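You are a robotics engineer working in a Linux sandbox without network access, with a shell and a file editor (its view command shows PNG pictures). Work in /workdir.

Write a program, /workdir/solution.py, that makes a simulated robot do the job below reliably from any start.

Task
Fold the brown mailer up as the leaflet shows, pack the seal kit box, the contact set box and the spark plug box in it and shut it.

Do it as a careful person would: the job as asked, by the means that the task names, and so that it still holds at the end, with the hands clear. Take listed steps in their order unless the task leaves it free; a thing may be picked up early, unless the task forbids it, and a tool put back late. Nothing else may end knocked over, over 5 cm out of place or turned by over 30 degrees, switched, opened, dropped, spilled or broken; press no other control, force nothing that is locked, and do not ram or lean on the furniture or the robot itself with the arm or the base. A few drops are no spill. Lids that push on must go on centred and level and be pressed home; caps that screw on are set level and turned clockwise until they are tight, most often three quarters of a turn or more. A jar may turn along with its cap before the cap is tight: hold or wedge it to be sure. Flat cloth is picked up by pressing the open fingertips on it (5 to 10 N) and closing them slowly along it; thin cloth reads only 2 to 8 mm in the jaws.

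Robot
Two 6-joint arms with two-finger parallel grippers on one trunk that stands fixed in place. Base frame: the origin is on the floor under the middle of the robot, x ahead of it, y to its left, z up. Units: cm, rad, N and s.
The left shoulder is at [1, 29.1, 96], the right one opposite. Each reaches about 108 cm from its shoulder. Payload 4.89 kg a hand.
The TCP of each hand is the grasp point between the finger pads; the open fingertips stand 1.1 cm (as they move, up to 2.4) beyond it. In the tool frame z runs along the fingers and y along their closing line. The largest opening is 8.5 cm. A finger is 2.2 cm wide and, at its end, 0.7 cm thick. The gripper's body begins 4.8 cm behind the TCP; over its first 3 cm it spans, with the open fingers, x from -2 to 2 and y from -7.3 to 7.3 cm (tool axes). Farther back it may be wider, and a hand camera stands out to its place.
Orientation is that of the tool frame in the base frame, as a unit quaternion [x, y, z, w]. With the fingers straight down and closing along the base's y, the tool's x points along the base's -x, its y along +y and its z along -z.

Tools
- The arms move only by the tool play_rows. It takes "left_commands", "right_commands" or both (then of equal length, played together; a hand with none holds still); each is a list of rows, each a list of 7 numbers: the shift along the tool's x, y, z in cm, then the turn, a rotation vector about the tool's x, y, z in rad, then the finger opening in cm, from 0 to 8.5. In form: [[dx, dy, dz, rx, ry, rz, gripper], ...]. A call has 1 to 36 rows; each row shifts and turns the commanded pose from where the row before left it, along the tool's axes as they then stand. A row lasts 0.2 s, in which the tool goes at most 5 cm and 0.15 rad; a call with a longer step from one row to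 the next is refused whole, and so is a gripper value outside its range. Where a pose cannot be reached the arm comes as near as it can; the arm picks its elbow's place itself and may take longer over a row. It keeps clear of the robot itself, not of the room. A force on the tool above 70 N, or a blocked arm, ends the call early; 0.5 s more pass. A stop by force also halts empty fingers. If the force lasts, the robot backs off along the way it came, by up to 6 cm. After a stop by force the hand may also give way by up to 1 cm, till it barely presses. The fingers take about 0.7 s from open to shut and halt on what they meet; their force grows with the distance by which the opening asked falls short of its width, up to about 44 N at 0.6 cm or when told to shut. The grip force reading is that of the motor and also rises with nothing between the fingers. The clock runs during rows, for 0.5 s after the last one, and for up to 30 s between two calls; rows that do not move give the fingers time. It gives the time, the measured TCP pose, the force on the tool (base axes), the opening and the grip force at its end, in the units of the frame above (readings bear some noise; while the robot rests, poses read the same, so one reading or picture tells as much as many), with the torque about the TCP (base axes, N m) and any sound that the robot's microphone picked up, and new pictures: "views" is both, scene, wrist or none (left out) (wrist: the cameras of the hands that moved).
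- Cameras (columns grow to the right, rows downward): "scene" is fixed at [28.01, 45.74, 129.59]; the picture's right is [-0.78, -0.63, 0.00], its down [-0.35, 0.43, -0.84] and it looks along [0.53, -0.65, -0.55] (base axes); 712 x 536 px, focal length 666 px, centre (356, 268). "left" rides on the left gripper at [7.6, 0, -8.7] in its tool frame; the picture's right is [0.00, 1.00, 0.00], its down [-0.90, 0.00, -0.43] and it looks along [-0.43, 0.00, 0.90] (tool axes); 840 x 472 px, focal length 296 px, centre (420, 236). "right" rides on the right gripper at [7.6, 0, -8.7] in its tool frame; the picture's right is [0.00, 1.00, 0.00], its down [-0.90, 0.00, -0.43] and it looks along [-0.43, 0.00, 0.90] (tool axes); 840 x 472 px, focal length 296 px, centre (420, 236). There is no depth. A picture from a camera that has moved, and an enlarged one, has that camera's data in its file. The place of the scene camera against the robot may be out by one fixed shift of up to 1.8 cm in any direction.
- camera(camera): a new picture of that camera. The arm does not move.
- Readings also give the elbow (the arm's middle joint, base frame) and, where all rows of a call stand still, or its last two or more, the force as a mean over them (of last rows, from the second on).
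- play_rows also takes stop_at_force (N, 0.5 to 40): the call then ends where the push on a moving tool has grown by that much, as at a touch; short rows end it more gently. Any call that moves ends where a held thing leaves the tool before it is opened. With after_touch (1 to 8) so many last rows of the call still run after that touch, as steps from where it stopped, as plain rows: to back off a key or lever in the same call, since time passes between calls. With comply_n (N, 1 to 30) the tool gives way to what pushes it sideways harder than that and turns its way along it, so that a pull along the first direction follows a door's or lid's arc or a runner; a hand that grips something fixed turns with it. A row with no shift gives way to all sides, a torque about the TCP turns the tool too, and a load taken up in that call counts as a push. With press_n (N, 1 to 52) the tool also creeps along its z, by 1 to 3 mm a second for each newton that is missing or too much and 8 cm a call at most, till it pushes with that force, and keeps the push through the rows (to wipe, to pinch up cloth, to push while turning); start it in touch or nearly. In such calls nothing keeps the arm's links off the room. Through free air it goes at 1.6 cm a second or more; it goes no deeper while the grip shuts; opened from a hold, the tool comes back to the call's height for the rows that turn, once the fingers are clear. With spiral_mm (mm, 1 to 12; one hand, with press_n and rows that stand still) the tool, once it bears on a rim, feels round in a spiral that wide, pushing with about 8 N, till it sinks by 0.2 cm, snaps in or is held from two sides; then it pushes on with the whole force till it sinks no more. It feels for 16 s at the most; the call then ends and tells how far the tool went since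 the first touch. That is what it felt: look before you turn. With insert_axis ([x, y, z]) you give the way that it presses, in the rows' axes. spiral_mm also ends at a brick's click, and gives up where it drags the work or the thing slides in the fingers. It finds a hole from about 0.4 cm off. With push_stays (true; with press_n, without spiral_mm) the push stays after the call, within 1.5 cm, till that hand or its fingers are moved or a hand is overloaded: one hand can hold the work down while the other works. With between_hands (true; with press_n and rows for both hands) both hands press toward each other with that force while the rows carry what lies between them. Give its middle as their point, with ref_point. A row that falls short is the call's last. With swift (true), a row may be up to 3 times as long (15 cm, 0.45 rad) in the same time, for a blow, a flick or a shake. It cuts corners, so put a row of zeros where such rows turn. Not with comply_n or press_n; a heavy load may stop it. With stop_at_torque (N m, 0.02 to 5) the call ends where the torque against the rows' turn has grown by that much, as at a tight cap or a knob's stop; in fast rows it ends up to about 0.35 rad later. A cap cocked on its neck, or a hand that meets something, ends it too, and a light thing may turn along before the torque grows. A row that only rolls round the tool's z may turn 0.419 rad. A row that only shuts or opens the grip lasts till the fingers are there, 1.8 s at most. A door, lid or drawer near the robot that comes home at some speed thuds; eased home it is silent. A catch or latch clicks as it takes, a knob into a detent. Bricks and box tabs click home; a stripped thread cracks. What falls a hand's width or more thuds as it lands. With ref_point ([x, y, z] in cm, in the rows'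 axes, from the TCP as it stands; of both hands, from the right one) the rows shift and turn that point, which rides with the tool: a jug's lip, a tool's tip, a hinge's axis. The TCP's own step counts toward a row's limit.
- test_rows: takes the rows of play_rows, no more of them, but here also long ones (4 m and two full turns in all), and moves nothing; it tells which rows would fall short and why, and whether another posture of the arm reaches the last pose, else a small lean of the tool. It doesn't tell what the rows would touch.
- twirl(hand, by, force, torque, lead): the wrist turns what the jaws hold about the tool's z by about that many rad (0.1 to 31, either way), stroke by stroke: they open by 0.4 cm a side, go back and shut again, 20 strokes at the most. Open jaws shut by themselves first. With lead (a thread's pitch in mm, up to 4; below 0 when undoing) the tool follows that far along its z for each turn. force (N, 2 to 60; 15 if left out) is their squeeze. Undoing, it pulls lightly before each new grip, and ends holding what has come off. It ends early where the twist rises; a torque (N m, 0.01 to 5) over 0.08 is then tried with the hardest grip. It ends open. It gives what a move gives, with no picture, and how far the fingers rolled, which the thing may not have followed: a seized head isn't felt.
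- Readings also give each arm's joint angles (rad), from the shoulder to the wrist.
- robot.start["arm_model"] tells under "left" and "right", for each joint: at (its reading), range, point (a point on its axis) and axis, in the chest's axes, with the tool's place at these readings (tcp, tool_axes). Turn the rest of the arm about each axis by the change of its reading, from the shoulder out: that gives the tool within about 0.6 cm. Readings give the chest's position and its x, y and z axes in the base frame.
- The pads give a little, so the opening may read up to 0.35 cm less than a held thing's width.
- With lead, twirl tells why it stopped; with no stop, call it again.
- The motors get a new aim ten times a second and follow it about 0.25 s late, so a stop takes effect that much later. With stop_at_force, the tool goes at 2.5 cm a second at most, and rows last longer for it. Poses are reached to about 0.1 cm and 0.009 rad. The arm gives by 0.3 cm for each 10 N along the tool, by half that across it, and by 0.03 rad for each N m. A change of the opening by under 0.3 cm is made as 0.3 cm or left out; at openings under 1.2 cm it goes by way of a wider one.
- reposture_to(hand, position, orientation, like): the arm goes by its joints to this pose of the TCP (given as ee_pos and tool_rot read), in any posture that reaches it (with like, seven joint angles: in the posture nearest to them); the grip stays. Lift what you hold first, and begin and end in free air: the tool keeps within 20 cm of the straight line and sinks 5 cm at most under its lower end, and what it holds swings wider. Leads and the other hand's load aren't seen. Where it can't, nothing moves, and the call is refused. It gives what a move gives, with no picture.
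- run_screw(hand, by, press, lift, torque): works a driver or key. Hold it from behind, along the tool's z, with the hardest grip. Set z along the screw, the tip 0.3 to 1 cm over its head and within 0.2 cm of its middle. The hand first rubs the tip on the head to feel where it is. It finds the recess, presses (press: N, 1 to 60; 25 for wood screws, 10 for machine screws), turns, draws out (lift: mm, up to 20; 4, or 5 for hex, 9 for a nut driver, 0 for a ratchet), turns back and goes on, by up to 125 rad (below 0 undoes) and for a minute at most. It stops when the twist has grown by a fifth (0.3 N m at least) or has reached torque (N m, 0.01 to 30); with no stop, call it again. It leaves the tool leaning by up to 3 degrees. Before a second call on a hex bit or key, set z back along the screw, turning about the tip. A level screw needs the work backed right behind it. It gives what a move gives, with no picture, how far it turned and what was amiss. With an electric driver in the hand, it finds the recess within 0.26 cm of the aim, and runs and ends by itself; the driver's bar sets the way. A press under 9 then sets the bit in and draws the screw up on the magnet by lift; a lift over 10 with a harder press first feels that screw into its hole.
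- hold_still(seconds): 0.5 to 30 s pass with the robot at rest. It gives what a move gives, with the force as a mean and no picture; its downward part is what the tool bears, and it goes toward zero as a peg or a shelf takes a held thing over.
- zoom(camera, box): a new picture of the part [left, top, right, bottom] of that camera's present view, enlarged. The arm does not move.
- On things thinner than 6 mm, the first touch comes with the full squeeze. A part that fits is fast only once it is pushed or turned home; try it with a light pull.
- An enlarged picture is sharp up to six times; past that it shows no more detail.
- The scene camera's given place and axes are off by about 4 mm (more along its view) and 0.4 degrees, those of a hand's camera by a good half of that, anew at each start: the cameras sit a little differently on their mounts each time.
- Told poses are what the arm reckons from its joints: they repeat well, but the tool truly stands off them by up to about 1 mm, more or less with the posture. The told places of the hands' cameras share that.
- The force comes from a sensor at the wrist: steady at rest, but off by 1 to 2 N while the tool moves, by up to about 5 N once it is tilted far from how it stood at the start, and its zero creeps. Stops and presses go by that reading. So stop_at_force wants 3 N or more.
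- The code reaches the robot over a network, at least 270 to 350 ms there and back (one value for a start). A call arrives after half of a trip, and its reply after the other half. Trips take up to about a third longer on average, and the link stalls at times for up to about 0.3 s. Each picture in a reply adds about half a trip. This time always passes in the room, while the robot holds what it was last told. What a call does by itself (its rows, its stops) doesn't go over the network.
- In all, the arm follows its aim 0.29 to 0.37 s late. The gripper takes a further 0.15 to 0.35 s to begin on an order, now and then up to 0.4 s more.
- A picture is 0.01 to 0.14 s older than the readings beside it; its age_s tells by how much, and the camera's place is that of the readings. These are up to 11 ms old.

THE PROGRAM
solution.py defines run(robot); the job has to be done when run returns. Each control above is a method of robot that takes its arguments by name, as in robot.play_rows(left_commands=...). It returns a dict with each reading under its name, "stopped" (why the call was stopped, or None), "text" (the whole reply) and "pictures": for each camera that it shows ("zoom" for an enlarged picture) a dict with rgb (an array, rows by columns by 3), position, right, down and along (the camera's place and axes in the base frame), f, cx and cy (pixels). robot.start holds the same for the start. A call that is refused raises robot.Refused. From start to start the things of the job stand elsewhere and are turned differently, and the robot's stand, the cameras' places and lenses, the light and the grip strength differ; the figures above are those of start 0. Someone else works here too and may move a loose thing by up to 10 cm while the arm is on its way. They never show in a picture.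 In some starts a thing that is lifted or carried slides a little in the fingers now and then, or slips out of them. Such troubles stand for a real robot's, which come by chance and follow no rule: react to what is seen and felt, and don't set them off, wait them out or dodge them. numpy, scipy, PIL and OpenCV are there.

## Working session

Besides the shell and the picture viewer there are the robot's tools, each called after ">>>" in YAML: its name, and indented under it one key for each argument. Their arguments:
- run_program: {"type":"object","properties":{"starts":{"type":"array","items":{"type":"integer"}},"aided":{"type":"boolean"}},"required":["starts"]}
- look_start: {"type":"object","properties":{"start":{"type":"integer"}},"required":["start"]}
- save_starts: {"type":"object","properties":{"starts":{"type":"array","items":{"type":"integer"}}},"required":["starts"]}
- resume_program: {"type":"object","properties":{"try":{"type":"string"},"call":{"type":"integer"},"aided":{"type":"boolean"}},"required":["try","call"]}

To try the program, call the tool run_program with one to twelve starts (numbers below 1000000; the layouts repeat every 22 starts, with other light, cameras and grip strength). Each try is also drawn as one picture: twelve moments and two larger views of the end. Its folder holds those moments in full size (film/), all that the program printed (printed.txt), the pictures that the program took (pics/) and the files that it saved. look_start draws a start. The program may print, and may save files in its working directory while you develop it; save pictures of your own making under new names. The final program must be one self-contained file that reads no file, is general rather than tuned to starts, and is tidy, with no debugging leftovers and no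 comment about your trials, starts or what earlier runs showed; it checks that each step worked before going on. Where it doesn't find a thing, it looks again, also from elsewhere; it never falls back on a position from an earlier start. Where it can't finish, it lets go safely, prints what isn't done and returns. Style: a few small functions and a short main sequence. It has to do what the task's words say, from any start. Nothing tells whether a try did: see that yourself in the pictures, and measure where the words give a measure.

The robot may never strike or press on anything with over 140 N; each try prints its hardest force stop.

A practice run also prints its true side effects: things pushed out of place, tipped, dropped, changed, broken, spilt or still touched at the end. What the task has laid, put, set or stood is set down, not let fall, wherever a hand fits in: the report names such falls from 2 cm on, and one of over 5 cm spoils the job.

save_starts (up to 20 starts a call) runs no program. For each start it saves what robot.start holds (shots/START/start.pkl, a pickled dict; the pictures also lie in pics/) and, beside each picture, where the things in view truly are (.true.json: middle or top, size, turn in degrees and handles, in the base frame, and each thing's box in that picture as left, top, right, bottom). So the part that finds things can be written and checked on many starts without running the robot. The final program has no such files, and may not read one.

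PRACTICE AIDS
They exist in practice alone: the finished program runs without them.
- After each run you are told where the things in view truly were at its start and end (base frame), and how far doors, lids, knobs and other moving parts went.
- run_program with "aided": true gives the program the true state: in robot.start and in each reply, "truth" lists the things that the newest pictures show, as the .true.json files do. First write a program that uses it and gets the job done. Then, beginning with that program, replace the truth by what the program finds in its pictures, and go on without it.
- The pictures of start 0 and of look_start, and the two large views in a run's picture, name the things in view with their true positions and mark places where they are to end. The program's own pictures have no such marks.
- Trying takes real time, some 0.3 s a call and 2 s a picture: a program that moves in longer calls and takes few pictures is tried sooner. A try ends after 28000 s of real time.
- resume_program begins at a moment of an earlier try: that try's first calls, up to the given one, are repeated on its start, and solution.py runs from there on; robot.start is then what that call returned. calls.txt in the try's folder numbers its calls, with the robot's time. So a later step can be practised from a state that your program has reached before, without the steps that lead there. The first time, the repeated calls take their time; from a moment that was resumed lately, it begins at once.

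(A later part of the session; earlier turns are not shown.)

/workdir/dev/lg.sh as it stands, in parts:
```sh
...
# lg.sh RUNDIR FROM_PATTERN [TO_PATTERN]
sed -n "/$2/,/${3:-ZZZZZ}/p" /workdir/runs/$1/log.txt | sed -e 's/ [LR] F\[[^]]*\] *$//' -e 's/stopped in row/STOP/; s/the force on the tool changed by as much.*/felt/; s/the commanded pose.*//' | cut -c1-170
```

>>> run_program:
  starts: [3,4,6,7,9,11]
  aided: true

```text
start 3: the program ran to its end; ended at 592 s after 244 calls; force stops 0; side effects: none; picture: runs/038_start3/film.png
truly, at the start (base frame, cm): brown mailer middle [60.2, 12.8, 74.1], turned -66.0 degrees; seal kit box middle [76.4, -17.2, 74.9], turned -97.0 degrees; brown mailer inside top [60.6, 13.0, 74.3], turned -66.0 degrees; contact set box middle [81.4, -1.6, 74.9], turned 52.0 degrees; spark plug box middle [88.7, 37.6, 75.1], turned 67.0 degrees; brown mailer left inner wall middle [52.3, 30.2, 74.1], turned to 0.0 degrees (shut 90.0, open 0.0); brown mailer right front ear middle [57.5, -1.6, 74.1], turned to -0.0 degrees (shut 90.0, open 0.0); brown mailer left wall top middle [53.6, 27.3, 74.1], turned to 0.0 degrees (shut 90.0, open 0.0); brown mailer left outer wall middle [55.0, 24.4, 74.1], turned to -0.0 degrees (shut 90.0, open 0.0); brown mailer right inner wall middle [68.2, -4.7, 74.1], turned to 0.0 degrees (shut 90.0, open 0.0); brown mailer left back ear middle [62.9, 27.2, 74.1], turned to 0.0 degrees (shut 90.0, open 0.0); brown mailer right wall top middle [66.9, -1.8, 74.1], turned to 0.0 degrees (shut 90.0, open 0.0); brown mailer right outer wall middle [65.5, 1.2, 74.1], turned to -0.0 degrees (shut 90.0, open 0.0); brown mailer left front ear middle [47.6, 20.2, 74.1], turned to -0.0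 degrees (shut 90.0, open 0.0); brown mailer left lid wing middle [71.3, 29.7, 74.1], turned to 0.0 degrees (shut 90.0, open 0.0); brown mailer front wall middle [52.5, 9.3, 74.1], turned to 0.0 degrees (shut 90.0, open 0.0)
truly, at the end (base frame, cm): brown mailer middle [62.4, 3.7, 74.1], turned -89.0 degrees; seal kit box middle [73.0, -26.6, 74.9], turned -180.0 degrees; brown mailer inside top [62.8, 3.7, 74.3], turned -89.0 degrees; contact set box middle [85.0, -16.0, 74.9], turned 0.0 degrees; spark plug box middle [88.7, 37.6, 75.1], turned 67.0 degrees; brown mailer left lid wing middle [69.4, 14.7, 85.4], turned to 8.1 degrees (shut 90.0, open 0.0); brown mailer right lid wing middle [70.3, -6.9, 85.3], turned to -0.6 degrees (shut 90.0, open 0.0); brown mailer right wall top middle [62.7, -5.8, 80.1], turned to 69.7 degrees (shut 90.0, open 0.0); brown mailer left wall top middle [62.2, 13.3, 79.9], turned to 93.6 degrees (shut 90.0, open 0.0); brown mailer tuck flap middle [72.3, 4.0, 92.9], turned to 0.0 degrees (shut 90.0, open 0.0); brown mailer left outer wall middle [62.2, 13.6, 77.1], turned to 89.5 degrees (shut 90.0, open 0.0); brown mailer right outer wall middle [62.7, -6.1, 77.1], turned to 89.8 degrees (shut 90.0, open 0.0); brown mailer right front ear middle [59.4, -5.9, 77.0], turned to 89.5 degrees (shut 90.0, open 0.0); brown mailer left front ear middle [58.9, 13.2, 77.0], turned to 89.5 degrees (shut 90.0, open 0.0); brown mailer right inner wall middle [62.7, -5.4, 77.3], turned to 108.6 degrees (shut 90.0, open 0.0); brown mailer left inner wall middle [62.2, 12.9, 77.1], turned to 85.7 degrees (shut 90.0, open 0.0)
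truly, parts that move: brown mailer left inner wall turns from 90 (shut) to 0 (open) degrees: 0 at the start, 0 to 108.9 on the way, 85.7 at the end; brown mailer right front ear turns from 90 (shut) to 0 (open) degrees: -0 at the start, -75 to 168 on the way, 89.5 at the end; brown mailer left wall top turns from 90 (shut) to 0 (open) degrees: 0 at the start, 0 to 94.1 on the way, 93.6 at the end; brown mailer left outer wall turns from 90 (shut) to 0 (open) degrees: -0 at the start, -0 to 90.5 on the way, 89.5 at the end; brown mailer right inner wall turns from 90 (shut) to 0 (open) degrees: 0 at the start, 0 to 108.7 on the way, 108.6 at the end; brown mailer left back ear turns from 90 (shut) to 0 (open) degrees: 0 at the start, -70.7 to 172 on the way, 89.5 at the end; brown mailer right wall top turns from 90 (shut) to 0 (open) degrees: 0 at the start, -0.9 to 98.6 on the way, 69.7 at the end; brown mailer right outer wall turns from 90 (shut) to 0 (open) degrees: -0 at the start, -0 to 90.4 on the way, 89.8 at the end
Not done, from this step on: roll the right wall in till its tabs click

start 4: the program ran to its end; ended at 667 s after 283 calls; force stops 0; side effects: none; picture: runs/038_start4/film.png
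truly, at the start (base frame, cm): brown mailer middle [70.9, 0.5, 74.1], turned -105.0 degrees; seal kit box middle [80.5, -25.7, 74.9], turned -139.0 degrees; brown mailer inside top [71.3, 0.4, 74.3], turned -105.0 degrees; contact set box middle [93.7, -20.0, 74.9], turned 169.0 degrees; spark plug box middle [96.8, 41.8, 75.1], turned 92.0 degrees; brown mailer left inner wall middle [76.0, 19.0, 74.1], turned to 0.0 degrees (shut 90.0, open 0.0); brown mailer left wall top middle [75.1, 15.9, 74.1], turned to 0.0 degrees (shut 90.0, open 0.0); brown mailer left front ear middle [65.9, 14.3, 74.1], turned to -0.0 degrees (shut 90.0, open 0.0); brown mailer left outer wall middle [74.3, 12.8, 74.1], turned to -0.0 degrees (shut 90.0, open 0.0); brown mailer right inner wall middle [65.9, -18.0, 74.1], turned to 0.0 degrees (shut 90.0, open 0.0); brown mailer right wall top middle [66.7, -14.9, 74.1], turned to 0.0 degrees (shut 90.0, open 0.0); brown mailer right outer wall middle [67.6, -11.8, 74.1], turned to -0.0 degrees (shut 90.0, open 0.0); brown mailer left back ear middle [82.2, 9.9, 74.1], turned to 0.0 degrees (shut 90.0, open 0.0); brown mailer right back ear middle [75.9, -13.3, 74.1], turned to 0.0 degrees (shut 90.0, open 0.0); brown mailer right front ear middle [59.7, -8.8, 74.1], turned to -0.0 degrees (shut 90.0, open 0.0); brown mailer right lid wing middle [84.5, -14.4, 74.1], turned to 0.0 degrees (shut 90.0, open 0.0)
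truly, at the end (base frame, cm): brown mailer right wall top middle [66.4, -9.3, 79.9], turned to 93.8 degrees (shut 90.0, open 0.0); brown mailer left wall top middle [67.5, 9.7, 79.9], turned to 93.4 degrees (shut 90.0, open 0.0); brown mailer right outer wall middle [66.4, -9.7, 77.1], turned to 89.5 degrees (shut 90.0, open 0.0); brown mailer right lid wing middle [66.4, -8.5, 77.6], turned to 88.9 degrees (shut 90.0, open 0.0); brown mailer right inner wall middle [66.4, -8.9, 77.1], turned to 85.5 degrees (shut 90.0, open 0.0); brown mailer left outer wall middle [67.5, 10.0, 77.1], turned to 89.5 degrees (shut 90.0, open 0.0); brown mailer left lid wing middle [67.5, 8.9, 77.6], turned to 88.9 degrees (shut 90.0, open 0.0); brown mailer left inner wall middle [67.5, 9.3, 77.1], turned to 85.9 degrees (shut 90.0, open 0.0); brown mailer lid middle [67.0, 0.2, 79.7], turned to 90.9 degrees (shut 90.0, open 0.0); brown mailer front wall middle [61.3, 0.5, 77.0], turned to 89.1 degrees (shut 90.0, open 0.0); brown mailer tuck flap middle [61.6, 0.5, 77.0], turned to 88.6 degrees (shut 90.0, open 0.0); brown mailer back wall middle [72.5, -0.2, 77.1], turned to 91.3 degrees (shut 90.0, open 0.0)
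truly, parts that move: brown mailer left inner wall turns from 90 (shut) to 0 (open) degrees: 0 at the start, 0 to 109 on the way, 85.9 at the end; brown mailer left wall top turns from 90 (shut) to 0 (open) degrees: 0 at the start, -0.1 to 93.7 on the way, 93.4 at the end; brown mailer left front ear turns from 90 (shut) to 0 (open) degrees: -0 at the start, -72.6 to 172 on the way, 89.5 at the end; brown mailer left outer wall turns from 90 (shut) to 0 (open) degrees: -0 at the start, -0 to 90.6 on the way, 89.5 at the end; brown mailer right inner wall turns from 90 (shut) to 0 (open) degrees: 0 at the start, 0 to 100.6 on the way, 85.5 at the end; brown mailer right wall top turns from 90 (shut) to 0 (open) degrees: 0 at the start, 0 to 98.4 on the way, 93.8 at the end; brown mailer right outer wall turns from 90 (shut) to 0 (open) degrees: -0 at the start, -0 to 90.4 on the way, 89.5 at the end; brown mailer left back ear turns from 90 (shut) to 0 (open) degrees: 0 at the start, -67 to 172 on the way, 89.5 at the end
The mailer is folded, packed and shut.

start 6: the program ran to its end; ended at 703 s after 262 calls; force stops 0; side effects: none; picture: runs/038_start6/film.png
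truly, at the start (base frame, cm): brown mailer middle [74.7, 1.3, 74.1], turned -55.0 degrees; seal kit box middle [96.1, -19.3, 74.9], turned -147.0 degrees; brown mailer inside top [75.0, 1.6, 74.3], turned -55.0 degrees; contact set box middle [67.7, -22.6, 74.9], turned 134.0 degrees; spark plug box middle [86.7, 38.3, 75.1], turned -31.0 degrees; brown mailer left inner wall middle [63.7, 17.0, 74.1], turned to 0.0 degrees (shut 90.0, open 0.0); brown mailer left wall top middle [65.6, 14.4, 74.1], turned to 0.0 degrees (shut 90.0, open 0.0); brown mailer left back ear middle [74.7, 16.0, 74.1], turned to 0.0 degrees (shut 90.0, open 0.0); brown mailer left outer wall middle [67.4, 11.8, 74.1], turned to -0.0 degrees (shut 90.0, open 0.0); brown mailer left lid wing middle [82.5, 19.9, 74.1], turned to 0.0 degrees (shut 90.0, open 0.0); brown mailer left front ear middle [60.9, 6.3, 74.1], turned to -0.0 degrees (shut 90.0, open 0.0); brown mailer back wall middle [81.7, 6.2, 74.1], turned to -0.0 degrees (shut 90.0, open 0.0); brown mailer front wall middle [67.7, -3.5, 74.1], turned to 0.0 degrees (shut 90.0, open 0.0); brown mailer lid middle [88.6, 11.0, 74.1], turned to -0.0 degrees (shut 90.0, open 0.0); brown mailer right front ear middle [74.6, -13.3, 74.1], turned to -0.0 degrees (shut 90.0, open 0.0); brown mailer tuck flap middle [95.2, 15.6, 74.1], turned to -0.0 degrees (shut 90.0, open 0.0)
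truly, at the end (base frame, cm): brown mailer middle [61.5, 1.3, 74.1], turned -93.0 degrees; seal kit box middle [89.2, -28.0, 74.9], turned -180.0 degrees; brown mailer inside top [61.9, 1.2, 74.3], turned -93.0 degrees; contact set box middle [74.1, -28.1, 74.9], turned 180.0 degrees; spark plug box middle [86.7, 38.3, 75.1], turned -31.0 degrees; brown mailer right lid wing middle [68.5, -9.9, 85.3], turned to -0.6 degrees (shut 90.0, open 0.0); brown mailer left lid wing middle [69.3, 11.7, 85.3], turned to 3.8 degrees (shut 90.0, open 0.0); brown mailer right wall top middle [61.1, -8.2, 80.1], turned to 69.6 degrees (shut 90.0, open 0.0); brown mailer left wall top middle [62.0, 10.8, 79.9], turned to 93.6 degrees (shut 90.0, open 0.0); brown mailer tuck flap middle [71.3, 0.8, 92.9], turned to -0.0 degrees (shut 90.0, open 0.0); brown mailer right outer wall middle [61.1, -8.6, 77.1], turned to 89.8 degrees (shut 90.0, open 0.0); brown mailer right inner wall middle [61.1, -7.9, 77.3], turned to 109.1 degrees (shut 90.0, open 0.0); brown mailer right front ear middle [57.9, -8.1, 77.0], turned to 89.5 degrees (shut 90.0, open 0.0); brown mailer left front ear middle [58.7, 10.9, 77.0], turned to 89.5 degrees (shut 90.0, open 0.0); brown mailer left outer wall middle [62.0, 11.1, 77.1], turned to 89.5 degrees (shut 90.0, open 0.0); brown mailer right back ear middle [64.4, -8.4, 77.0], turned to 89.5 degrees (shut 90.0, open 0.0)
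truly, parts that move: brown mailer left inner wall turns from 90 (shut) to 0 (open) degrees: 0 at the start, 0 to 110.3 on the way, 85.6 at the end; brown mailer left wall top turns from 90 (shut) to 0 (open) degrees: 0 at the start, 0 to 95.1 on the way, 93.6 at the end; brown mailer left back ear turns from 90 (shut) to 0 (open) degrees: 0 at the start, -68.8 to 172 on the way, 89.5 at the end; brown mailer left outer wall turns from 90 (shut) to 0 (open) degrees: -0 at the start, -0 to 91 on the way, 89.5 at the end; brown mailer left lid wing turns from 90 (shut) to 0 (open) degrees: 0 at the start, -2.7 to 4.1 on the way, 3.8 at the end; brown mailer left front ear turns from 90 (shut) to 0 (open) degrees: -0 at the start, -73.3 to 172 on the way, 89.5 at the end; brown mailer back wall turns from 90 (shut) to 0 (open) degrees: -0 at the start, -0 to 158.4 on the way, 88.1 at the end; brown mailer front wall turns from 90 (shut) to 0 (open) degrees: 0 at the start, -1.6 to 160.1 on the way, 88.3 at the end
roll the right wall in till its tabs click: the side wall is not between the jaws
Not done, from this step on: roll the right wall in till its tabs click

start 7: the program ran to its end; ended at 650 s after 283 calls; force stops 0; side effects: none; picture: runs/038_start7/film.png
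truly, at the start (base frame, cm): brown mailer middle [69.5, 6.0, 74.1], turned -64.0 degrees; seal kit box middle [78.3, -25.5, 74.9], turned -42.0 degrees; brown mailer inside top [69.9, 6.2, 74.3], turned -64.0 degrees; contact set box middle [89.5, -12.3, 74.9], turned -82.0 degrees; spark plug box middle [90.5, 26.8, 75.1], turned 132.0 degrees; brown mailer left inner wall middle [61.0, 23.2, 74.1], turned to 0.0 degrees (shut 90.0, open 0.0); brown mailer left wall top middle [62.4, 20.3, 74.1], turned to 0.0 degrees (shut 90.0, open 0.0); brown mailer left outer wall middle [63.9, 17.4, 74.1], turned to -0.0 degrees (shut 90.0, open 0.0); brown mailer left front ear middle [56.7, 13.0, 74.1], turned to -0.0 degrees (shut 90.0, open 0.0); brown mailer left back ear middle [71.8, 20.5, 74.1], turned to 0.0 degrees (shut 90.0, open 0.0); brown mailer front wall middle [61.9, 2.2, 74.1], turned to 0.0 degrees (shut 90.0, open 0.0); brown mailer left lid wing middle [80.0, 23.3, 74.1], turned to 0.0 degrees (shut 90.0, open 0.0); brown mailer back wall middle [77.2, 9.8, 74.1], turned to -0.0 degrees (shut 90.0, open 0.0); brown mailer right front ear middle [67.3, -8.5, 74.1], turned to -0.0 degrees (shut 90.0, open 0.0); brown mailer lid middle [84.7, 13.5, 74.1], turned to -0.0 degrees (shut 90.0, open 0.0); brown mailer right wall top middle [76.6, -8.3, 74.1], turned to 0.0 degrees (shut 90.0, open 0.0)
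truly, at the end (base frame, cm): brown mailer right wall top middle [63.2, -5.0, 79.9], turned to 93.7 degrees (shut 90.0, open 0.0); brown mailer left wall top middle [63.3, 14.0, 79.9], turned to 93.6 degrees (shut 90.0, open 0.0); brown mailer right outer wall middle [63.2, -5.4, 77.1], turned to 89.5 degrees (shut 90.0, open 0.0); brown mailer right lid wing middle [63.3, -4.2, 77.6], turned to 88.9 degrees (shut 90.0, open 0.0); brown mailer left outer wall middle [63.3, 14.4, 77.1], turned to 89.5 degrees (shut 90.0, open 0.0); brown mailer left lid wing middle [63.3, 13.2, 77.6], turned to 88.9 degrees (shut 90.0, open 0.0); brown mailer right inner wall middle [63.2, -4.6, 77.1], turned to 85.5 degrees (shut 90.0, open 0.0); brown mailer left inner wall middle [63.3, 13.6, 77.1], turned to 85.7 degrees (shut 90.0, open 0.0); brown mailer lid middle [63.3, 4.5, 79.7], turned to 91.0 degrees (shut 90.0, open 0.0); brown mailer front wall middle [57.6, 4.5, 77.0], turned to 89.1 degrees (shut 90.0, open 0.0); brown mailer tuck flap middle [57.9, 4.5, 76.9], turned to 88.5 degrees (shut 90.0, open 0.0); brown mailer back wall middle [68.8, 4.5, 77.1], turned to 91.3 degrees (shut 90.0, open 0.0)
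truly, parts that move: brown mailer left inner wall turns from 90 (shut) to 0 (open) degrees: 0 at the start, 0 to 114.2 on the way, 85.7 at the end; brown mailer left wall top turns from 90 (shut) to 0 (open) degrees: 0 at the start, 0 to 95.4 on the way, 93.6 at the end; brown mailer left outer wall turns from 90 (shut) to 0 (open) degrees: -0 at the start, -0 to 90.7 on the way, 89.5 at the end; brown mailer left front ear turns from 90 (shut) to 0 (open) degrees: -0 at the start, -72.7 to 172 on the way, 89.5 at the end; brown mailer left back ear turns from 90 (shut) to 0 (open) degrees: 0 at the start, -69.5 to 172 on the way, 89.5 at the end; brown mailer front wall turns from 90 (shut) to 0 (open) degrees: 0 at the start, -0.1 to 160.1 on the way, 89.1 at the end; brown mailer left lid wing turns from 90 (shut) to 0 (open) degrees: 0 at the start, -0.5 to 96.6 on the way, 88.9 at the end; brown mailer back wall turns from 90 (shut) to 0 (open) degrees: -0 at the start, -0 to 158.5 on the way, 91.3 at the end
The mailer is folded, packed and shut.

start 9: the program ran to its end; ended at 647 s after 247 calls; force stops 0; side effects: none; picture: runs/038_start9/film.png
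truly, at the start (base frame, cm): brown mailer middle [75.5, 4.8, 74.1], turned -85.0 degrees; seal kit box middle [96.0, -23.9, 74.9], turned 172.0 degrees; brown mailer inside top [75.9, 4.8, 74.3], turned -85.0 degrees; contact set box middle [85.1, -23.4, 74.9], turned 92.0 degrees; spark plug box middle [91.4, 25.4, 75.1], turned -6.0 degrees; brown mailer right inner wall middle [77.0, -14.3, 74.1], turned to 0.0 degrees (shut 90.0, open 0.0); brown mailer right wall top middle [76.8, -11.2, 74.1], turned to 0.0 degrees (shut 90.0, open 0.0); brown mailer left front ear middle [66.1, 16.0, 74.1], turned to -0.0 degrees (shut 90.0, open 0.0); brown mailer left inner wall middle [73.9, 23.9, 74.1], turned to 0.0 degrees (shut 90.0, open 0.0); brown mailer right front ear middle [68.1, -7.9, 74.1], turned to -0.0 degrees (shut 90.0, open 0.0); brown mailer left wall top middle [74.2, 20.7, 74.1], turned to 0.0 degrees (shut 90.0, open 0.0); brown mailer right outer wall middle [76.5, -7.9, 74.1], turned to -0.0 degrees (shut 90.0, open 0.0); brown mailer left outer wall middle [74.5, 17.5, 74.1], turned to -0.0 degrees (shut 90.0, open 0.0); brown mailer right back ear middle [84.9, -6.5, 74.1], turned to 0.0 degrees (shut 90.0, open 0.0); brown mailer left back ear middle [82.9, 17.4, 74.1], turned to 0.0 degrees (shut 90.0, open 0.0); brown mailer front wall middle [67.0, 4.1, 74.1], turned to 0.0 degrees (shut 90.0, open 0.0)
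truly, at the end (base frame, cm): brown mailer middle [62.4, 3.6, 74.1], turned -86.0 degrees; seal kit box middle [91.2, -32.5, 74.9], turned -180.0 degrees; brown mailer inside top [62.8, 3.6, 74.3], turned -86.0 degrees; contact set box middle [85.1, -23.4, 74.9], turned 92.0 degrees; spark plug box middle [91.4, 25.4, 75.1], turned -6.0 degrees; brown mailer left lid wing middle [68.9, 14.8, 85.4], turned to 7.9 degrees (shut 90.0, open 0.0); brown mailer right lid wing middle [70.6, -6.7, 85.3], turned to -1.3 degrees (shut 90.0, open 0.0); brown mailer right wall top middle [63.0, -5.9, 80.1], turned to 70.0 degrees (shut 90.0, open 0.0); brown mailer left wall top middle [61.7, 13.1, 79.9], turned to 93.6 degrees (shut 90.0, open 0.0); brown mailer tuck flap middle [72.2, 4.2, 92.9], turned to -0.0 degrees (shut 90.0, open 0.0); brown mailer right front ear middle [59.8, -6.2, 77.0], turned to 89.5 degrees (shut 90.0, open 0.0); brown mailer left outer wall middle [61.7, 13.4, 77.1], turned to 89.5 degrees (shut 90.0, open 0.0); brown mailer right outer wall middle [63.0, -6.3, 77.1], turned to 89.7 degrees (shut 90.0, open 0.0); brown mailer right inner wall middle [63.0, -5.5, 77.3], turned to 107.6 degrees (shut 90.0, open 0.0); brown mailer left front ear middle [58.5, 12.8, 77.0], turned to 89.5 degrees (shut 90.0, open 0.0); brown mailer left inner wall middle [61.8, 12.7, 77.1], turned to 85.7 degrees (shut 90.0, open 0.0)
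truly, parts that move: brown mailer right inner wall turns from 90 (shut) to 0 (open) degrees: 0 at the start, 0 to 107.8 on the way, 107.6 at the end; brown mailer right wall top turns from 90 (shut) to 0 (open) degrees: 0 at the start, 0 to 98.7 on the way, 70 at the end; brown mailer left front ear turns from 90 (shut) to 0 (open) degrees: -0 at the start, -72.9 to 171.2 on the way, 89.5 at the end; brown mailer left inner wall turns from 90 (shut) to 0 (open) degrees: 0 at the start, 0 to 111.7 on the way, 85.7 at the end; brown mailer right front ear turns from 90 (shut) to 0 (open) degrees: -0 at the start, -73.3 to 172 on the way, 89.5 at the end; brown mailer left wall top turns from 90 (shut) to 0 (open) degrees: 0 at the start, 0 to 95.1 on the way, 93.6 at the end; brown mailer right outer wall turns from 90 (shut) to 0 (open) degrees: -0 at the start, -0 to 90.4 on the way, 89.7 at the end; brown mailer left outer wall turns from 90 (shut) to 0 (open) degrees: -0 at the start, -0 to 91 on the way, 89.5 at the end
Not done, from this step on: roll the right wall in till its tabs click

start 11: the program ran to its end; ended at 483 s after 193 calls; force stops 0; side effects: none; picture: runs/038_start11/film.png
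truly, at the start (base frame, cm): brown mailer middle [77.8, -3.0, 74.1], turned -89.0 degrees; seal kit box middle [72.8, -33.5, 74.9], turned 2.0 degrees; brown mailer inside top [78.2, -3.0, 74.3], turned -89.0 degrees; contact set box middle [73.0, -46.8, 74.9], turned -42.0 degrees; spark plug box middle [80.5, 23.1, 75.1], turned 132.0 degrees; brown mailer right front ear middle [69.6, -15.1, 74.1], turned to -0.0 degrees (shut 90.0, open 0.0); brown mailer right inner wall middle [78.1, -22.2, 74.1], turned to 0.0 degrees (shut 90.0, open 0.0); brown mailer left front ear middle [69.2, 8.8, 74.1], turned to -0.0 degrees (shut 90.0, open 0.0); brown mailer right wall top middle [78.0, -19.0, 74.1], turned to 0.0 degrees (shut 90.0, open 0.0); brown mailer right outer wall middle [78.0, -15.8, 74.1], turned to -0.0 degrees (shut 90.0, open 0.0); brown mailer left inner wall middle [77.5, 16.1, 74.1], turned to 0.0 degrees (shut 90.0, open 0.0); brown mailer left wall top middle [77.6, 13.0, 74.1], turned to 0.0 degrees (shut 90.0, open 0.0); brown mailer front wall middle [69.3, -3.2, 74.1], turned to 0.0 degrees (shut 90.0, open 0.0); brown mailer left outer wall middle [77.6, 9.7, 74.1], turned to -0.0 degrees (shut 90.0, open 0.0)
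truly, at the end (base frame, cm): brown mailer middle [63.1, -2.0, 74.1], turned -89.0 degrees; seal kit box middle [72.8, -33.5, 74.9], turned 2.0 degrees; brown mailer inside top [63.5, -2.0, 74.3], turned -89.0 degrees; contact set box middle [73.0, -46.8, 74.9], turned -42.0 degrees; spark plug box middle [89.3, 27.6, 75.1], turned 180.0 degrees; brown mailer left lid wing middle [75.5, 8.9, 83.0], turned to -0.7 degrees (shut 90.0, open 0.0); brown mailer right lid wing middle [75.7, -12.7, 83.0], turned to 0.4 degrees (shut 90.0, open 0.0); brown mailer right front ear middle [58.8, -11.2, 77.6], turned to 98.7 degrees (shut 90.0, open 0.0); brown mailer left front ear middle [58.7, 7.1, 77.6], turned to 96.4 degrees (shut 90.0, open 0.0); brown mailer right inner wall middle [63.3, -21.2, 74.2], turned to -0.0 degrees (shut 90.0, open 0.0); brown mailer left inner wall middle [62.9, 17.1, 74.2], turned to -0.0 degrees (shut 90.0, open 0.0); brown mailer right back ear middle [68.0, -11.4, 77.8], turned to 91.3 degrees (shut 90.0, open 0.0); brown mailer left back ear middle [67.8, 7.3, 77.8], turned to 95.0 degrees (shut 90.0, open 0.0); brown mailer right wall top middle [63.2, -18.0, 74.2], turned to -0.0 degrees (shut 90.0, open 0.0); brown mailer left wall top middle [62.9, 14.0, 74.2], turned to 0.0 degrees (shut 90.0, open 0.0); brown mailer right outer wall middle [63.2, -14.8, 74.2], turned to 0.0 degrees (shut 90.0, open 0.0)
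truly, parts that move: brown mailer right front ear turns from 90 (shut) to 0 (open) degrees: -0 at the start, -70.4 to 171.9 on the way, 98.7 at the end; brown mailer right inner wall turns from 90 (shut) to 0 (open) degrees: 0 at the start, 0 to 0 on the way, -0 at the end; brown mailer left front ear turns from 90 (shut) to 0 (open) degrees: -0 at the start, -70.4 to 172 on the way, 96.4 at the end; brown mailer right wall top turns from 90 (shut) to 0 (open) degrees: 0 at the start, 0 to 0 on the way, -0 at the end; brown mailer right outer wall turns from 90 (shut) to 0 (open) degrees: -0 at the start, -0 to 0.9 on the way, 0 at the end; brown mailer left inner wall turns from 90 (shut) to 0 (open) degrees: 0 at the start, 0 to 0 on the way, -0 at the end; brown mailer left wall top turns from 90 (shut) to 0 (open) degrees: 0 at the start, 0 to 0.1 on the way, 0 at the end; brown mailer front wall turns from 90 (shut) to 0 (open) degrees: 0 at the start, -0.6 to 158.8 on the way, 68.8 at the end
Not done, from this step on: fold the right ears in
```

```bash
cd /workdir/dev
for s in 3 4 6 7 9; do echo "== $s"; grep -E "^[0-9]+ roll_side:(2[0-9]|3[0-9])" ../runs/038_start$s/log.txt | sed -e 's/stopped in row/STOP/; s/the held thing.*/left/' | grep -vE "roll_side:(34|35) " | cut -c1-135 | sed -n '7,22p'; done
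```

```text
== 3
155 roll_side:31 t372 L [-0.8,9.7,3.2] F[2,2,2] g0.95/24 R [2.8,9.4,6.2] F[-5,-8,37] 
156 roll_side:33 t374 L [-0.9,9.6,3.3] F[0,0,0] g2.65/0 R F[-4,-7,34]  heard: click, click
176 roll_side:20 t429 L F[-1,2,25] R [-0.8,-9.5,3.4] F[1,4,-1] g3.67/1 
177 roll_side:21 t431 L F[0,1,25] R [-0.8,-8.9,3.3] F[4,15,-2] g2.09/7 
178 roll_side:22 t433 L F[0,1,25] R [-0.8,-9.1,3.4] F[2,12,0] g1.80/21 
179 roll_side:25 t436 L F[-1,1,25] R [-0.8,-9.4,3.7] F[1,4,-7] g1.08/5 
180 roll_side:27 t440 L [2.6,-9.5,6.3] F[-5,3,30] R F[0,-1,-6] g1.08/5 
181 roll_side:31 t441 L [2.7,-9.4,6.3] F[-4,5,38] R [-0.8,-9.5,3.9] F[0,-1,-6] g1.08/4 
182 roll_side:31 t443 L [2.7,-9.4,6.3] F[-5,5,44] R [-0.8,-9.5,3.9] F[-1,-3,-5] g1.04/30 
183 roll_side:33 t446 L F[-4,5,44] R [-0.8,-9.4,4.1] F[1,1,0] g2.59/0 
195 roll_side:20 t476 L F[-3,2,27] R [-0.8,-9.4,3.4] F[1,1,0] g3.64/0 
196 roll_side:21 t479 L F[-3,2,26] R [-0.8,-9.4,3.4] F[1,2,0] g1.84/0 
197 roll_side:22 t481 L F[-3,2,26] R [-0.8,-9.3,3.5] F[2,4,0] g1.08/5 
198 roll_side:27 t485 L [2.7,-9.4,6.4] F[-2,3,30] R F[3,1,2] g1.08/4 
199 roll_side:31 t486 L [2.7,-9.4,6.3] F[-4,4,36] R [-0.8,-9.4,3.4] F[4,1,2] g1.08/4 
200 roll_side:31 t488 L [2.7,-9.4,6.4] F[-2,4,42] R [-0.8,-9.4,3.4] F[4,1,2] g1.04/26 
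== 4
155 roll_side:31 t370 L [-0.9,9.6,3.4] F[0,4,0] g0.94/36 R [2.8,9.5,6.4] F[-4,-4,41] 
156 roll_side:33 t372 L [-0.9,9.5,3.4] F[0,1,-1] g2.61/0 R F[-3,-3,37]  heard: click, click
176 roll_side:20 t426 L F[-2,2,24] R [-0.8,-9.5,3.3] F[-1,2,-1] g3.63/1 
177 roll_side:21 t428 L F[-3,0,24] R [-0.8,-9.1,3.3] F[1,13,-1] g2.03/10 
178 roll_side:22 t430 L F[-2,0,24] R [-0.8,-9.3,3.4] F[-2,6,2] g1.72/27 
179 roll_side:25 t433 L F[0,0,3] R [-0.7,-9.6,4.0] F[-2,-2,1] g0.97/4 STOP 4 (right hand): left
180 roll_side:25 t434 L [0.0,3.2,0.7] F[-4,0,26] R [-0.7,-9.6,4.0] F[1,-3,-2] g0.97/4  heard: click, click
181 roll_side:27 t438 L [2.8,-9.4,6.2] F[-2,3,24] R F[-1,-3,-3] g0.97/4 
182 roll_side:33 t440 L F[-2,3,24] R [-0.9,-9.4,4.1] F[-1,-1,-1] g2.65/0 
== 6
173 roll_side:31 t431 L [-0.9,9.5,3.3] F[0,1,0] g0.96/12 R [2.8,9.4,6.2] F[-2,-4,33] 
174 roll_side:31 t433 L [-0.9,9.6,3.3] F[-3,2,1] g0.96/25 R [2.8,9.4,6.1] F[-3,-5,37]  heard: click, click
175 roll_side:33 t435 L [-0.9,9.5,3.3] F[-2,-1,2] g2.64/0 R F[-3,-4,37] 
195 roll_side:20 t500 L F[0,1,27] R [-0.8,-9.1,4.3] F[3,13,20] g4.28/8 
196 roll_side:21 t508 L F[-2,1,6] R [-1.0,-9.1,3.9] F[-2,3,3] g1.88/1 STOP 4 (right hand): left
197 roll_side:21 t509 L [0.0,3.2,0.7] F[-4,0,28] R [-1.0,-9.2,3.9] F[-3,9,12] g2.00/5 
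198 roll_side:22 t511 L F[-3,0,29] R [-1.0,-9.1,3.9] F[-4,11,12] g1.88/23 
199 roll_side:25 t513 L F[-4,0,29] R [-0.9,-9.2,3.9] F[-2,12,-4] g1.76/21 
211 roll_side:20 t556 L F[-3,0,25] R [-1.0,-9.6,3.3] F[-1,2,1] g3.68/1 
212 roll_side:21 t559 L F[-3,-1,25] R [-0.9,-9.2,3.3] F[1,12,-1] g2.04/6 
213 roll_side:22 t561 L F[-3,-1,25] R [-0.9,-9.3,3.4] F[0,10,0] g1.44/13 
214 roll_side:25 t563 L F[-3,-1,25] R [-0.9,-9.5,3.8] F[-1,8,-6] g1.00/4 
215 roll_side:27 t564 L [0.1,3.1,0.7] F[1,0,2] R F[-1,1,-1] g1.00/3 STOP 1 (right hand): left
216 roll_side:27 t568 L [2.7,-9.5,6.4] F[-4,2,31] R [-0.9,-9.6,3.9] F[-2,-1,-4] g1.00/3 
217 roll_side:31 t570 L [2.7,-9.5,6.4] F[-3,1,39] R [-0.9,-9.5,3.9] F[-1,-4,-5] g1.00/3 
218 roll_side:31 t572 L [2.7,-9.5,6.4] F[-4,2,45] R [-0.9,-9.5,3.9] F[-1,-4,0] g1.00/23 
== 7
155 roll_side:31 t357 L [-0.8,9.5,3.2] F[0,1,0] g0.95/16 R [2.8,9.4,6.3] F[-3,-5,43]  heard: click, click
156 roll_side:33 t359 L [-0.9,9.5,3.3] F[0,0,0] g2.55/0 R F[-2,-2,39] 
176 roll_side:20 t411 L F[-3,3,29] R [-0.8,-9.4,3.3] F[0,2,1] g3.64/1 
177 roll_side:21 t413 L F[-3,2,28] R [-0.7,-9.0,3.2] F[1,13,0] g2.07/10 
178 roll_side:22 t416 L F[-3,2,28] R [-0.7,-9.4,3.4] F[0,2,4] g1.37/21 
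179 roll_side:25 t418 L F[-1,2,4] R [-0.6,-9.5,4.0] F[-1,-1,-1] g0.95/3 STOP 4 (right hand): left
180 roll_side:25 t419 L [-0.1,3.5,0.7] F[-7,4,31] R [-0.8,-9.5,4.0] F[4,0,-1] g0.95/4 
181 roll_side:27 t423 L [2.8,-9.5,6.1] F[0,2,28] R F[0,-3,-1] g0.95/3  heard: click, click
182 roll_side:33 t425 L F[0,2,28] R [-0.9,-9.5,4.0] F[0,0,1] g2.63/0 
== 9
159 roll_side:33 t383 L [-1.0,9.6,3.3] F[-1,-2,0] g2.65/0 R F[-1,-5,32] 
179 roll_side:20 t448 L F[0,1,25] R [-0.9,-9.5,3.4] F[0,0,0] g3.63/2 
180 roll_side:21 t450 L F[0,0,25] R [-0.9,-9.1,3.5] F[2,11,0] g2.16/6 
181 roll_side:22 t452 L F[0,0,25] R [-0.9,-9.1,3.5] F[0,12,0] g1.91/18 
182 roll_side:25 t455 L F[0,0,25] R [-0.9,-9.4,3.8] F[1,3,-7] g1.24/7 
183 roll_side:27 t459 L [2.6,-9.5,6.3] F[0,1,28] R F[-1,-3,-8] g1.20/7 
184 roll_side:31 t460 L [2.6,-9.5,6.3] F[0,2,36] R [-0.9,-9.6,3.8] F[-1,-3,-9] g1.20/6 
185 roll_side:31 t463 L [2.6,-9.5,6.3] F[-1,2,41] R [-0.9,-9.6,3.8] F[-3,-3,-8] g1.20/19 
186 roll_side:33 t465 L F[-1,2,42] R [-0.9,-9.5,4.1] F[1,-1,-1] g2.56/0 
198 roll_side:20 t505 L F[-1,1,24] R [-0.9,-9.6,3.4] F[1,-2,-1] g3.67/0 
199 roll_side:21 t508 L F[-1,1,25] R [-0.8,-9.5,3.3] F[0,-1,-1] g1.76/0 
200 roll_side:22 t510 L F[-1,1,24] R [-0.9,-9.4,3.4] F[-1,4,0] g1.11/5 
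201 roll_side:27 t514 L [2.6,-9.5,6.4] F[1,2,28] R F[2,-1,1] g1.07/5 
202 roll_side:31 t515 L [2.6,-9.5,6.4] F[0,2,35] R [-0.8,-9.5,3.4] F[2,-1,0] g1.07/4 
203 roll_side:31 t516 L [2.6,-9.5,6.3] F[0,4,41] R [-0.8,-9.6,3.3] F[3,-2,-1] g1.07/17 
204 roll_side:33 t519 L F[0,4,41] R [-0.9,-9.5,3.4] F[0,-1,-1] g2.56/0 
```

```bash
cd /workdir/dev; grep -A1 -E "SEE|PRINT" ../runs/038_start11/log.txt | grep -E "SEE|err|PRINT" | tail -18 | cut -c1-170
```

```text
    err [-0.17,-0.08,0.05] 
    SEE True [62.44,-2.08,1.04] amiss 0.0021 front=45 back=79 lid=-16 backE=-38 backER=-36 (1s)
    err [-0.16,-0.08,0.04] 
    SEE True [62.38,-2.06,1.0] amiss 0.0051 front=86 back=79 lid=-15 frontE=-32 backE=-39 frontER=-32 backER=-37 (1s)
    err [-0.22,-0.06,-0.0] 
    SEE True [62.43,-2.15,0.48] amiss 0.0048 front=67 back=77 lid=-16 frontE=-4 backE=93 frontER=-30 backER=-36 (1s)
    err [-0.27,-0.15,0.48] front_ear:90(true)
    SEE True [62.62,-2.21,-0.85] amiss 0.0051 front=56 back=77 lid=-17 frontE=91 backE=98 frontER=-19 backER=-37 (5s)
    err [-0.28,-0.11,0.15] front_ear_r:-33(true)
    SEE True [62.75,-2.14,-0.52] amiss 0.0040 front=43 back=66 lid=-17 frontE=91 backE=98 frontER=-4 backER=86 (1s)
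    err [-0.15,-0.04,-0.52] front_ear_r:93(true)
    SEE True [62.86,-2.13,0.34] amiss 0.0045 front=26 back=62 lid=-18 frontE=87 backE=98 frontER=-4 backER=90 (1s)
    err [-0.14,-0.13,0.34] front_ear_r:96(true) front_ear:96(true)
    SEE True [62.93,-2.09,0.45] amiss 0.0039 front=24 back=61 lid=-18 frontE=80 backE=98 frontER=-3 backER=92 (1s)
    err [-0.07,-0.09,0.45] front_ear_r:98(true) front_ear:96(true)
    SEE True [62.95,-2.12,0.64] amiss 0.0043 front=24 back=60 lid=-18 frontE=63 backE=97 frontER=-3 backER=94 (1s)
    err [-0.15,-0.12,-0.36] front_ear_r:99(true) front_ear:96(true)
PRINT Not done, from this step on: fold the right ears in
```

```bash
cd /workdir/dev; for s in 3 4 6 7 9; do echo "== $s"; grep -E "^[0-9]+ roll_side:(2[1-9]|3[0-3])" ../runs/038_start$s/log.txt | sed -e 's/stopped in row/STOP/; s/the held thing.*/left/' | cut -c1-135 | sed -n '1,6p'; done; for s in 20 5 13 16; do echo "== 032 $s"; grep -E "roll_side" ../runs/032_start$s/log.txt 2>/dev/null| grep -E "g[01]\.|heard" | sed -e 's/stopped in row/STOP/; s/the held thing.*/left/' | cut -c1-135; done; ls ../runs
```

```text
== 3
151 roll_side:21 t362 L [-0.9,9.5,3.1] F[0,-6,-2] g1.87/3 R F[-5,-3,25] 
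152 roll_side:22 t365 L [-0.9,9.6,3.2] F[-2,-3,0] g1.08/4 R F[-5,-3,25] 
153 roll_side:27 t369 L F[2,2,2] g1.04/4 R [2.8,9.5,6.3] F[-2,-6,26] 
154 roll_side:31 t370 L [-0.8,9.7,3.2] F[3,2,2] g1.04/4 R [2.8,9.5,6.3] F[-3,-7,32] 
155 roll_side:31 t372 L [-0.8,9.7,3.2] F[2,2,2] g0.95/24 R [2.8,9.4,6.2] F[-5,-8,37] 
156 roll_side:33 t374 L [-0.9,9.6,3.3] F[0,0,0] g2.65/0 R F[-4,-7,34]  heard: click, click
== 4
151 roll_side:21 t360 L [-0.9,9.5,3.4] F[0,-2,-2] g1.83/1 R F[1,0,25] 
152 roll_side:22 t362 L [-1.0,9.5,3.4] F[1,-2,-2] g1.05/4 R F[1,0,25] 
153 roll_side:27 t366 L F[1,2,-1] g1.01/3 R [2.8,9.5,6.4] F[-1,-1,28] 
154 roll_side:31 t368 L [-0.9,9.5,3.4] F[2,2,-1] g1.01/4 R [2.8,9.5,6.4] F[-3,-2,36] 
155 roll_side:31 t370 L [-0.9,9.6,3.4] F[0,4,0] g0.94/36 R [2.8,9.5,6.4] F[-4,-4,41] 
156 roll_side:33 t372 L [-0.9,9.5,3.4] F[0,1,-1] g2.61/0 R F[-3,-3,37]  heard: click, click
== 6
169 roll_side:21 t422 L [-0.9,9.6,3.0] F[0,-4,0] g1.88/2 R F[-5,-4,28] 
170 roll_side:22 t424 L [-1.0,9.5,3.1] F[-3,-2,3] g1.00/2 R F[0,1,3] STOP 2 (left hand): left
171 roll_side:22 t425 L [-0.9,9.5,3.3] F[-2,-3,2] g1.00/2 R [-0.0,-3.3,0.7] F[-7,-1,29] 
172 roll_side:27 t429 L F[-1,0,1] g0.92/12 R [2.8,9.4,6.3] F[-3,-2,28] 
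173 roll_side:31 t431 L [-0.9,9.5,3.3] F[0,1,0] g0.96/12 R [2.8,9.4,6.2] F[-2,-4,33] 
174 roll_side:31 t433 L [-0.9,9.6,3.3] F[-3,2,1] g0.96/25 R [2.8,9.4,6.1] F[-3,-5,37]  heard: click, click
== 7
151 roll_side:21 t348 L [-0.9,9.4,3.2] F[0,-3,-1] g1.88/2 R F[0,2,29] 
152 roll_side:22 t350 L [-0.9,9.5,3.2] F[0,-4,0] g0.92/15 R F[0,2,28] 
153 roll_side:27 t354 L F[0,2,0] g0.92/15 R [2.7,9.4,6.4] F[-2,-1,31] 
154 roll_side:31 t356 L [-0.9,9.5,3.2] F[-1,2,0] g0.92/16 R [2.8,9.4,6.4] F[-3,-2,38] 
155 roll_side:31 t357 L [-0.8,9.5,3.2] F[0,1,0] g0.95/16 R [2.8,9.4,6.3] F[-3,-5,43]  heard: click, click
156 roll_side:33 t359 L [-0.9,9.5,3.3] F[0,0,0] g2.55/0 R F[-2,-2,39] 
== 9
154 roll_side:21 t370 L [-0.9,9.5,3.3] F[1,-4,-1] g1.89/1 R F[-3,-2,26] 
155 roll_side:22 t373 L [-0.9,9.6,3.3] F[-2,-3,0] g0.92/2 R F[-1,-1,3] STOP 2 (left hand): left
156 roll_side:22 t375 L [-0.9,9.6,3.3] F[0,-3,-1] g0.92/2 R [0.1,-3.3,0.7] F[-1,0,26] 
157 roll_side:27 t380 L F[0,-1,-1] g0.92/2 R [2.8,9.4,6.3] F[-3,-5,27] 
158 roll_side:31 t381 L [-0.9,9.6,3.2] F[1,0,-1] g0.97/2 R [2.8,9.4,6.2] F[-2,-7,33]  heard: click, click
159 roll_side:33 t383 L [-1.0,9.6,3.3] F[-1,-2,0] g2.65/0 R F[-1,-5,32] 
== 032 20
156 roll_side:17 t340 L [-0.9,9.5,3.3] F[0,-4,0] g1.85/1 R F[-1,0,25] 
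157 roll_side:19 t342 L [-1.0,9.5,3.3] F[-1,-3,1] g0.93/23 R F[-2,0,26] 
158 roll_side:24 t346 L F[0,1,1] g0.93/23 R [3.0,9.5,6.4] F[-2,0,18] 
160 roll_side:27 t351 L F[-1,0,1] g2.63/0 R [2.0,0.1,11.5] F[0,1,1]  heard: click, click
182 roll_side:19 t405 L F[-2,1,27] R [-0.9,-9.3,3.5] F[1,6,4] g1.55/21 
183 roll_side:22 t407 L F[-3,1,29] R [-0.8,-9.4,3.8] F[2,2,-9] g0.93/23 
184 roll_side:24 t411 L [3.1,-9.4,6.4] F[0,2,20] R F[0,-1,-10] g0.96/23 
185 roll_side:26 t413 L F[0,3,14] R [-0.9,-9.5,4.1] F[2,0,0] g2.63/0  heard: click, click
== 032 5
136 roll_side:17 t321 L [-0.9,9.5,3.3] F[1,-4,0] g1.85/1 R F[-2,0,21] 
137 roll_side:19 t323 L [-1.0,9.5,3.3] F[2,-2,2] g0.91/38 R F[-2,0,21] 
138 roll_side:24 t327 L F[-1,-1,5] g0.91/38 R [3.0,9.5,6.4] F[-2,0,14] 
140 roll_side:27 t331 L F[1,-2,1] g2.59/0 R [1.9,0.0,11.4] F[0,1,-2]  heard: click, click
162 roll_side:19 t387 L F[-3,0,24] R [-1.1,-9.5,3.7] F[1,0,2] g0.96/38 
163 roll_side:24 t391 L [3.0,-9.4,6.2] F[-3,1,16] R F[2,-1,0] g0.96/38 
164 roll_side:26 t394 L F[-2,1,14] R [-1.0,-9.5,3.4] F[2,-2,-3] g2.64/0  heard: click, click
== 032 13
== 032 16
163 roll_side:17 t351 L [-0.8,9.5,3.4] F[0,0,-2] g1.83/1 R F[0,-4,24] 
164 roll_side:19 t353 L [-0.8,9.6,3.5] F[2,-2,0] g0.93/35 R F[0,-4,24] 
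165 roll_side:24 t357 L F[-3,4,4] g0.93/35 R [3.2,9.4,6.4] F[1,-5,19] 
167 roll_side:27 t361 L F[0,3,0] g2.60/0 R [2.0,-0.0,11.4] F[1,-3,0]  heard: click, click
189 roll_side:19 t415 L F[-2,2,25] R [-1.0,-9.2,3.4] F[1,11,0] g1.83/25 
190 roll_side:22 t418 L F[-2,1,26] R [-0.9,-9.5,3.8] F[2,4,-10] g0.93/35 
191 roll_side:24 t422 L [3.2,-9.4,6.3] F[-1,1,17] R F[-1,-1,-10] g0.93/34 
192 roll_side:26 t424 L F[1,3,13] R [-1.0,-9.6,4.1] F[1,1,-1] g2.64/0  heard: click, click
003_start0
004_start1
005_start23
006_start23
007_start16
008_start45
009_start45
010_start45
011_start45
012_start45
013_start45
014_start45
015_start45
016_start45
017_start45
018_start45
019_start45
020_start45
021_start45
022_start45
023_start45
024_start45
025_start45
026_start45
027_start45
028_start45
029_start45
030_start13
030_start20
031_start13
031_start16
031_start20
031_start5
032_start13
032_start16
032_start20
032_start5
033_start20
034_start20
035_start20
036_start14
036_start2
037_start14
038_start11
038_start3
038_start4
038_start6
038_start7
038_start9
```

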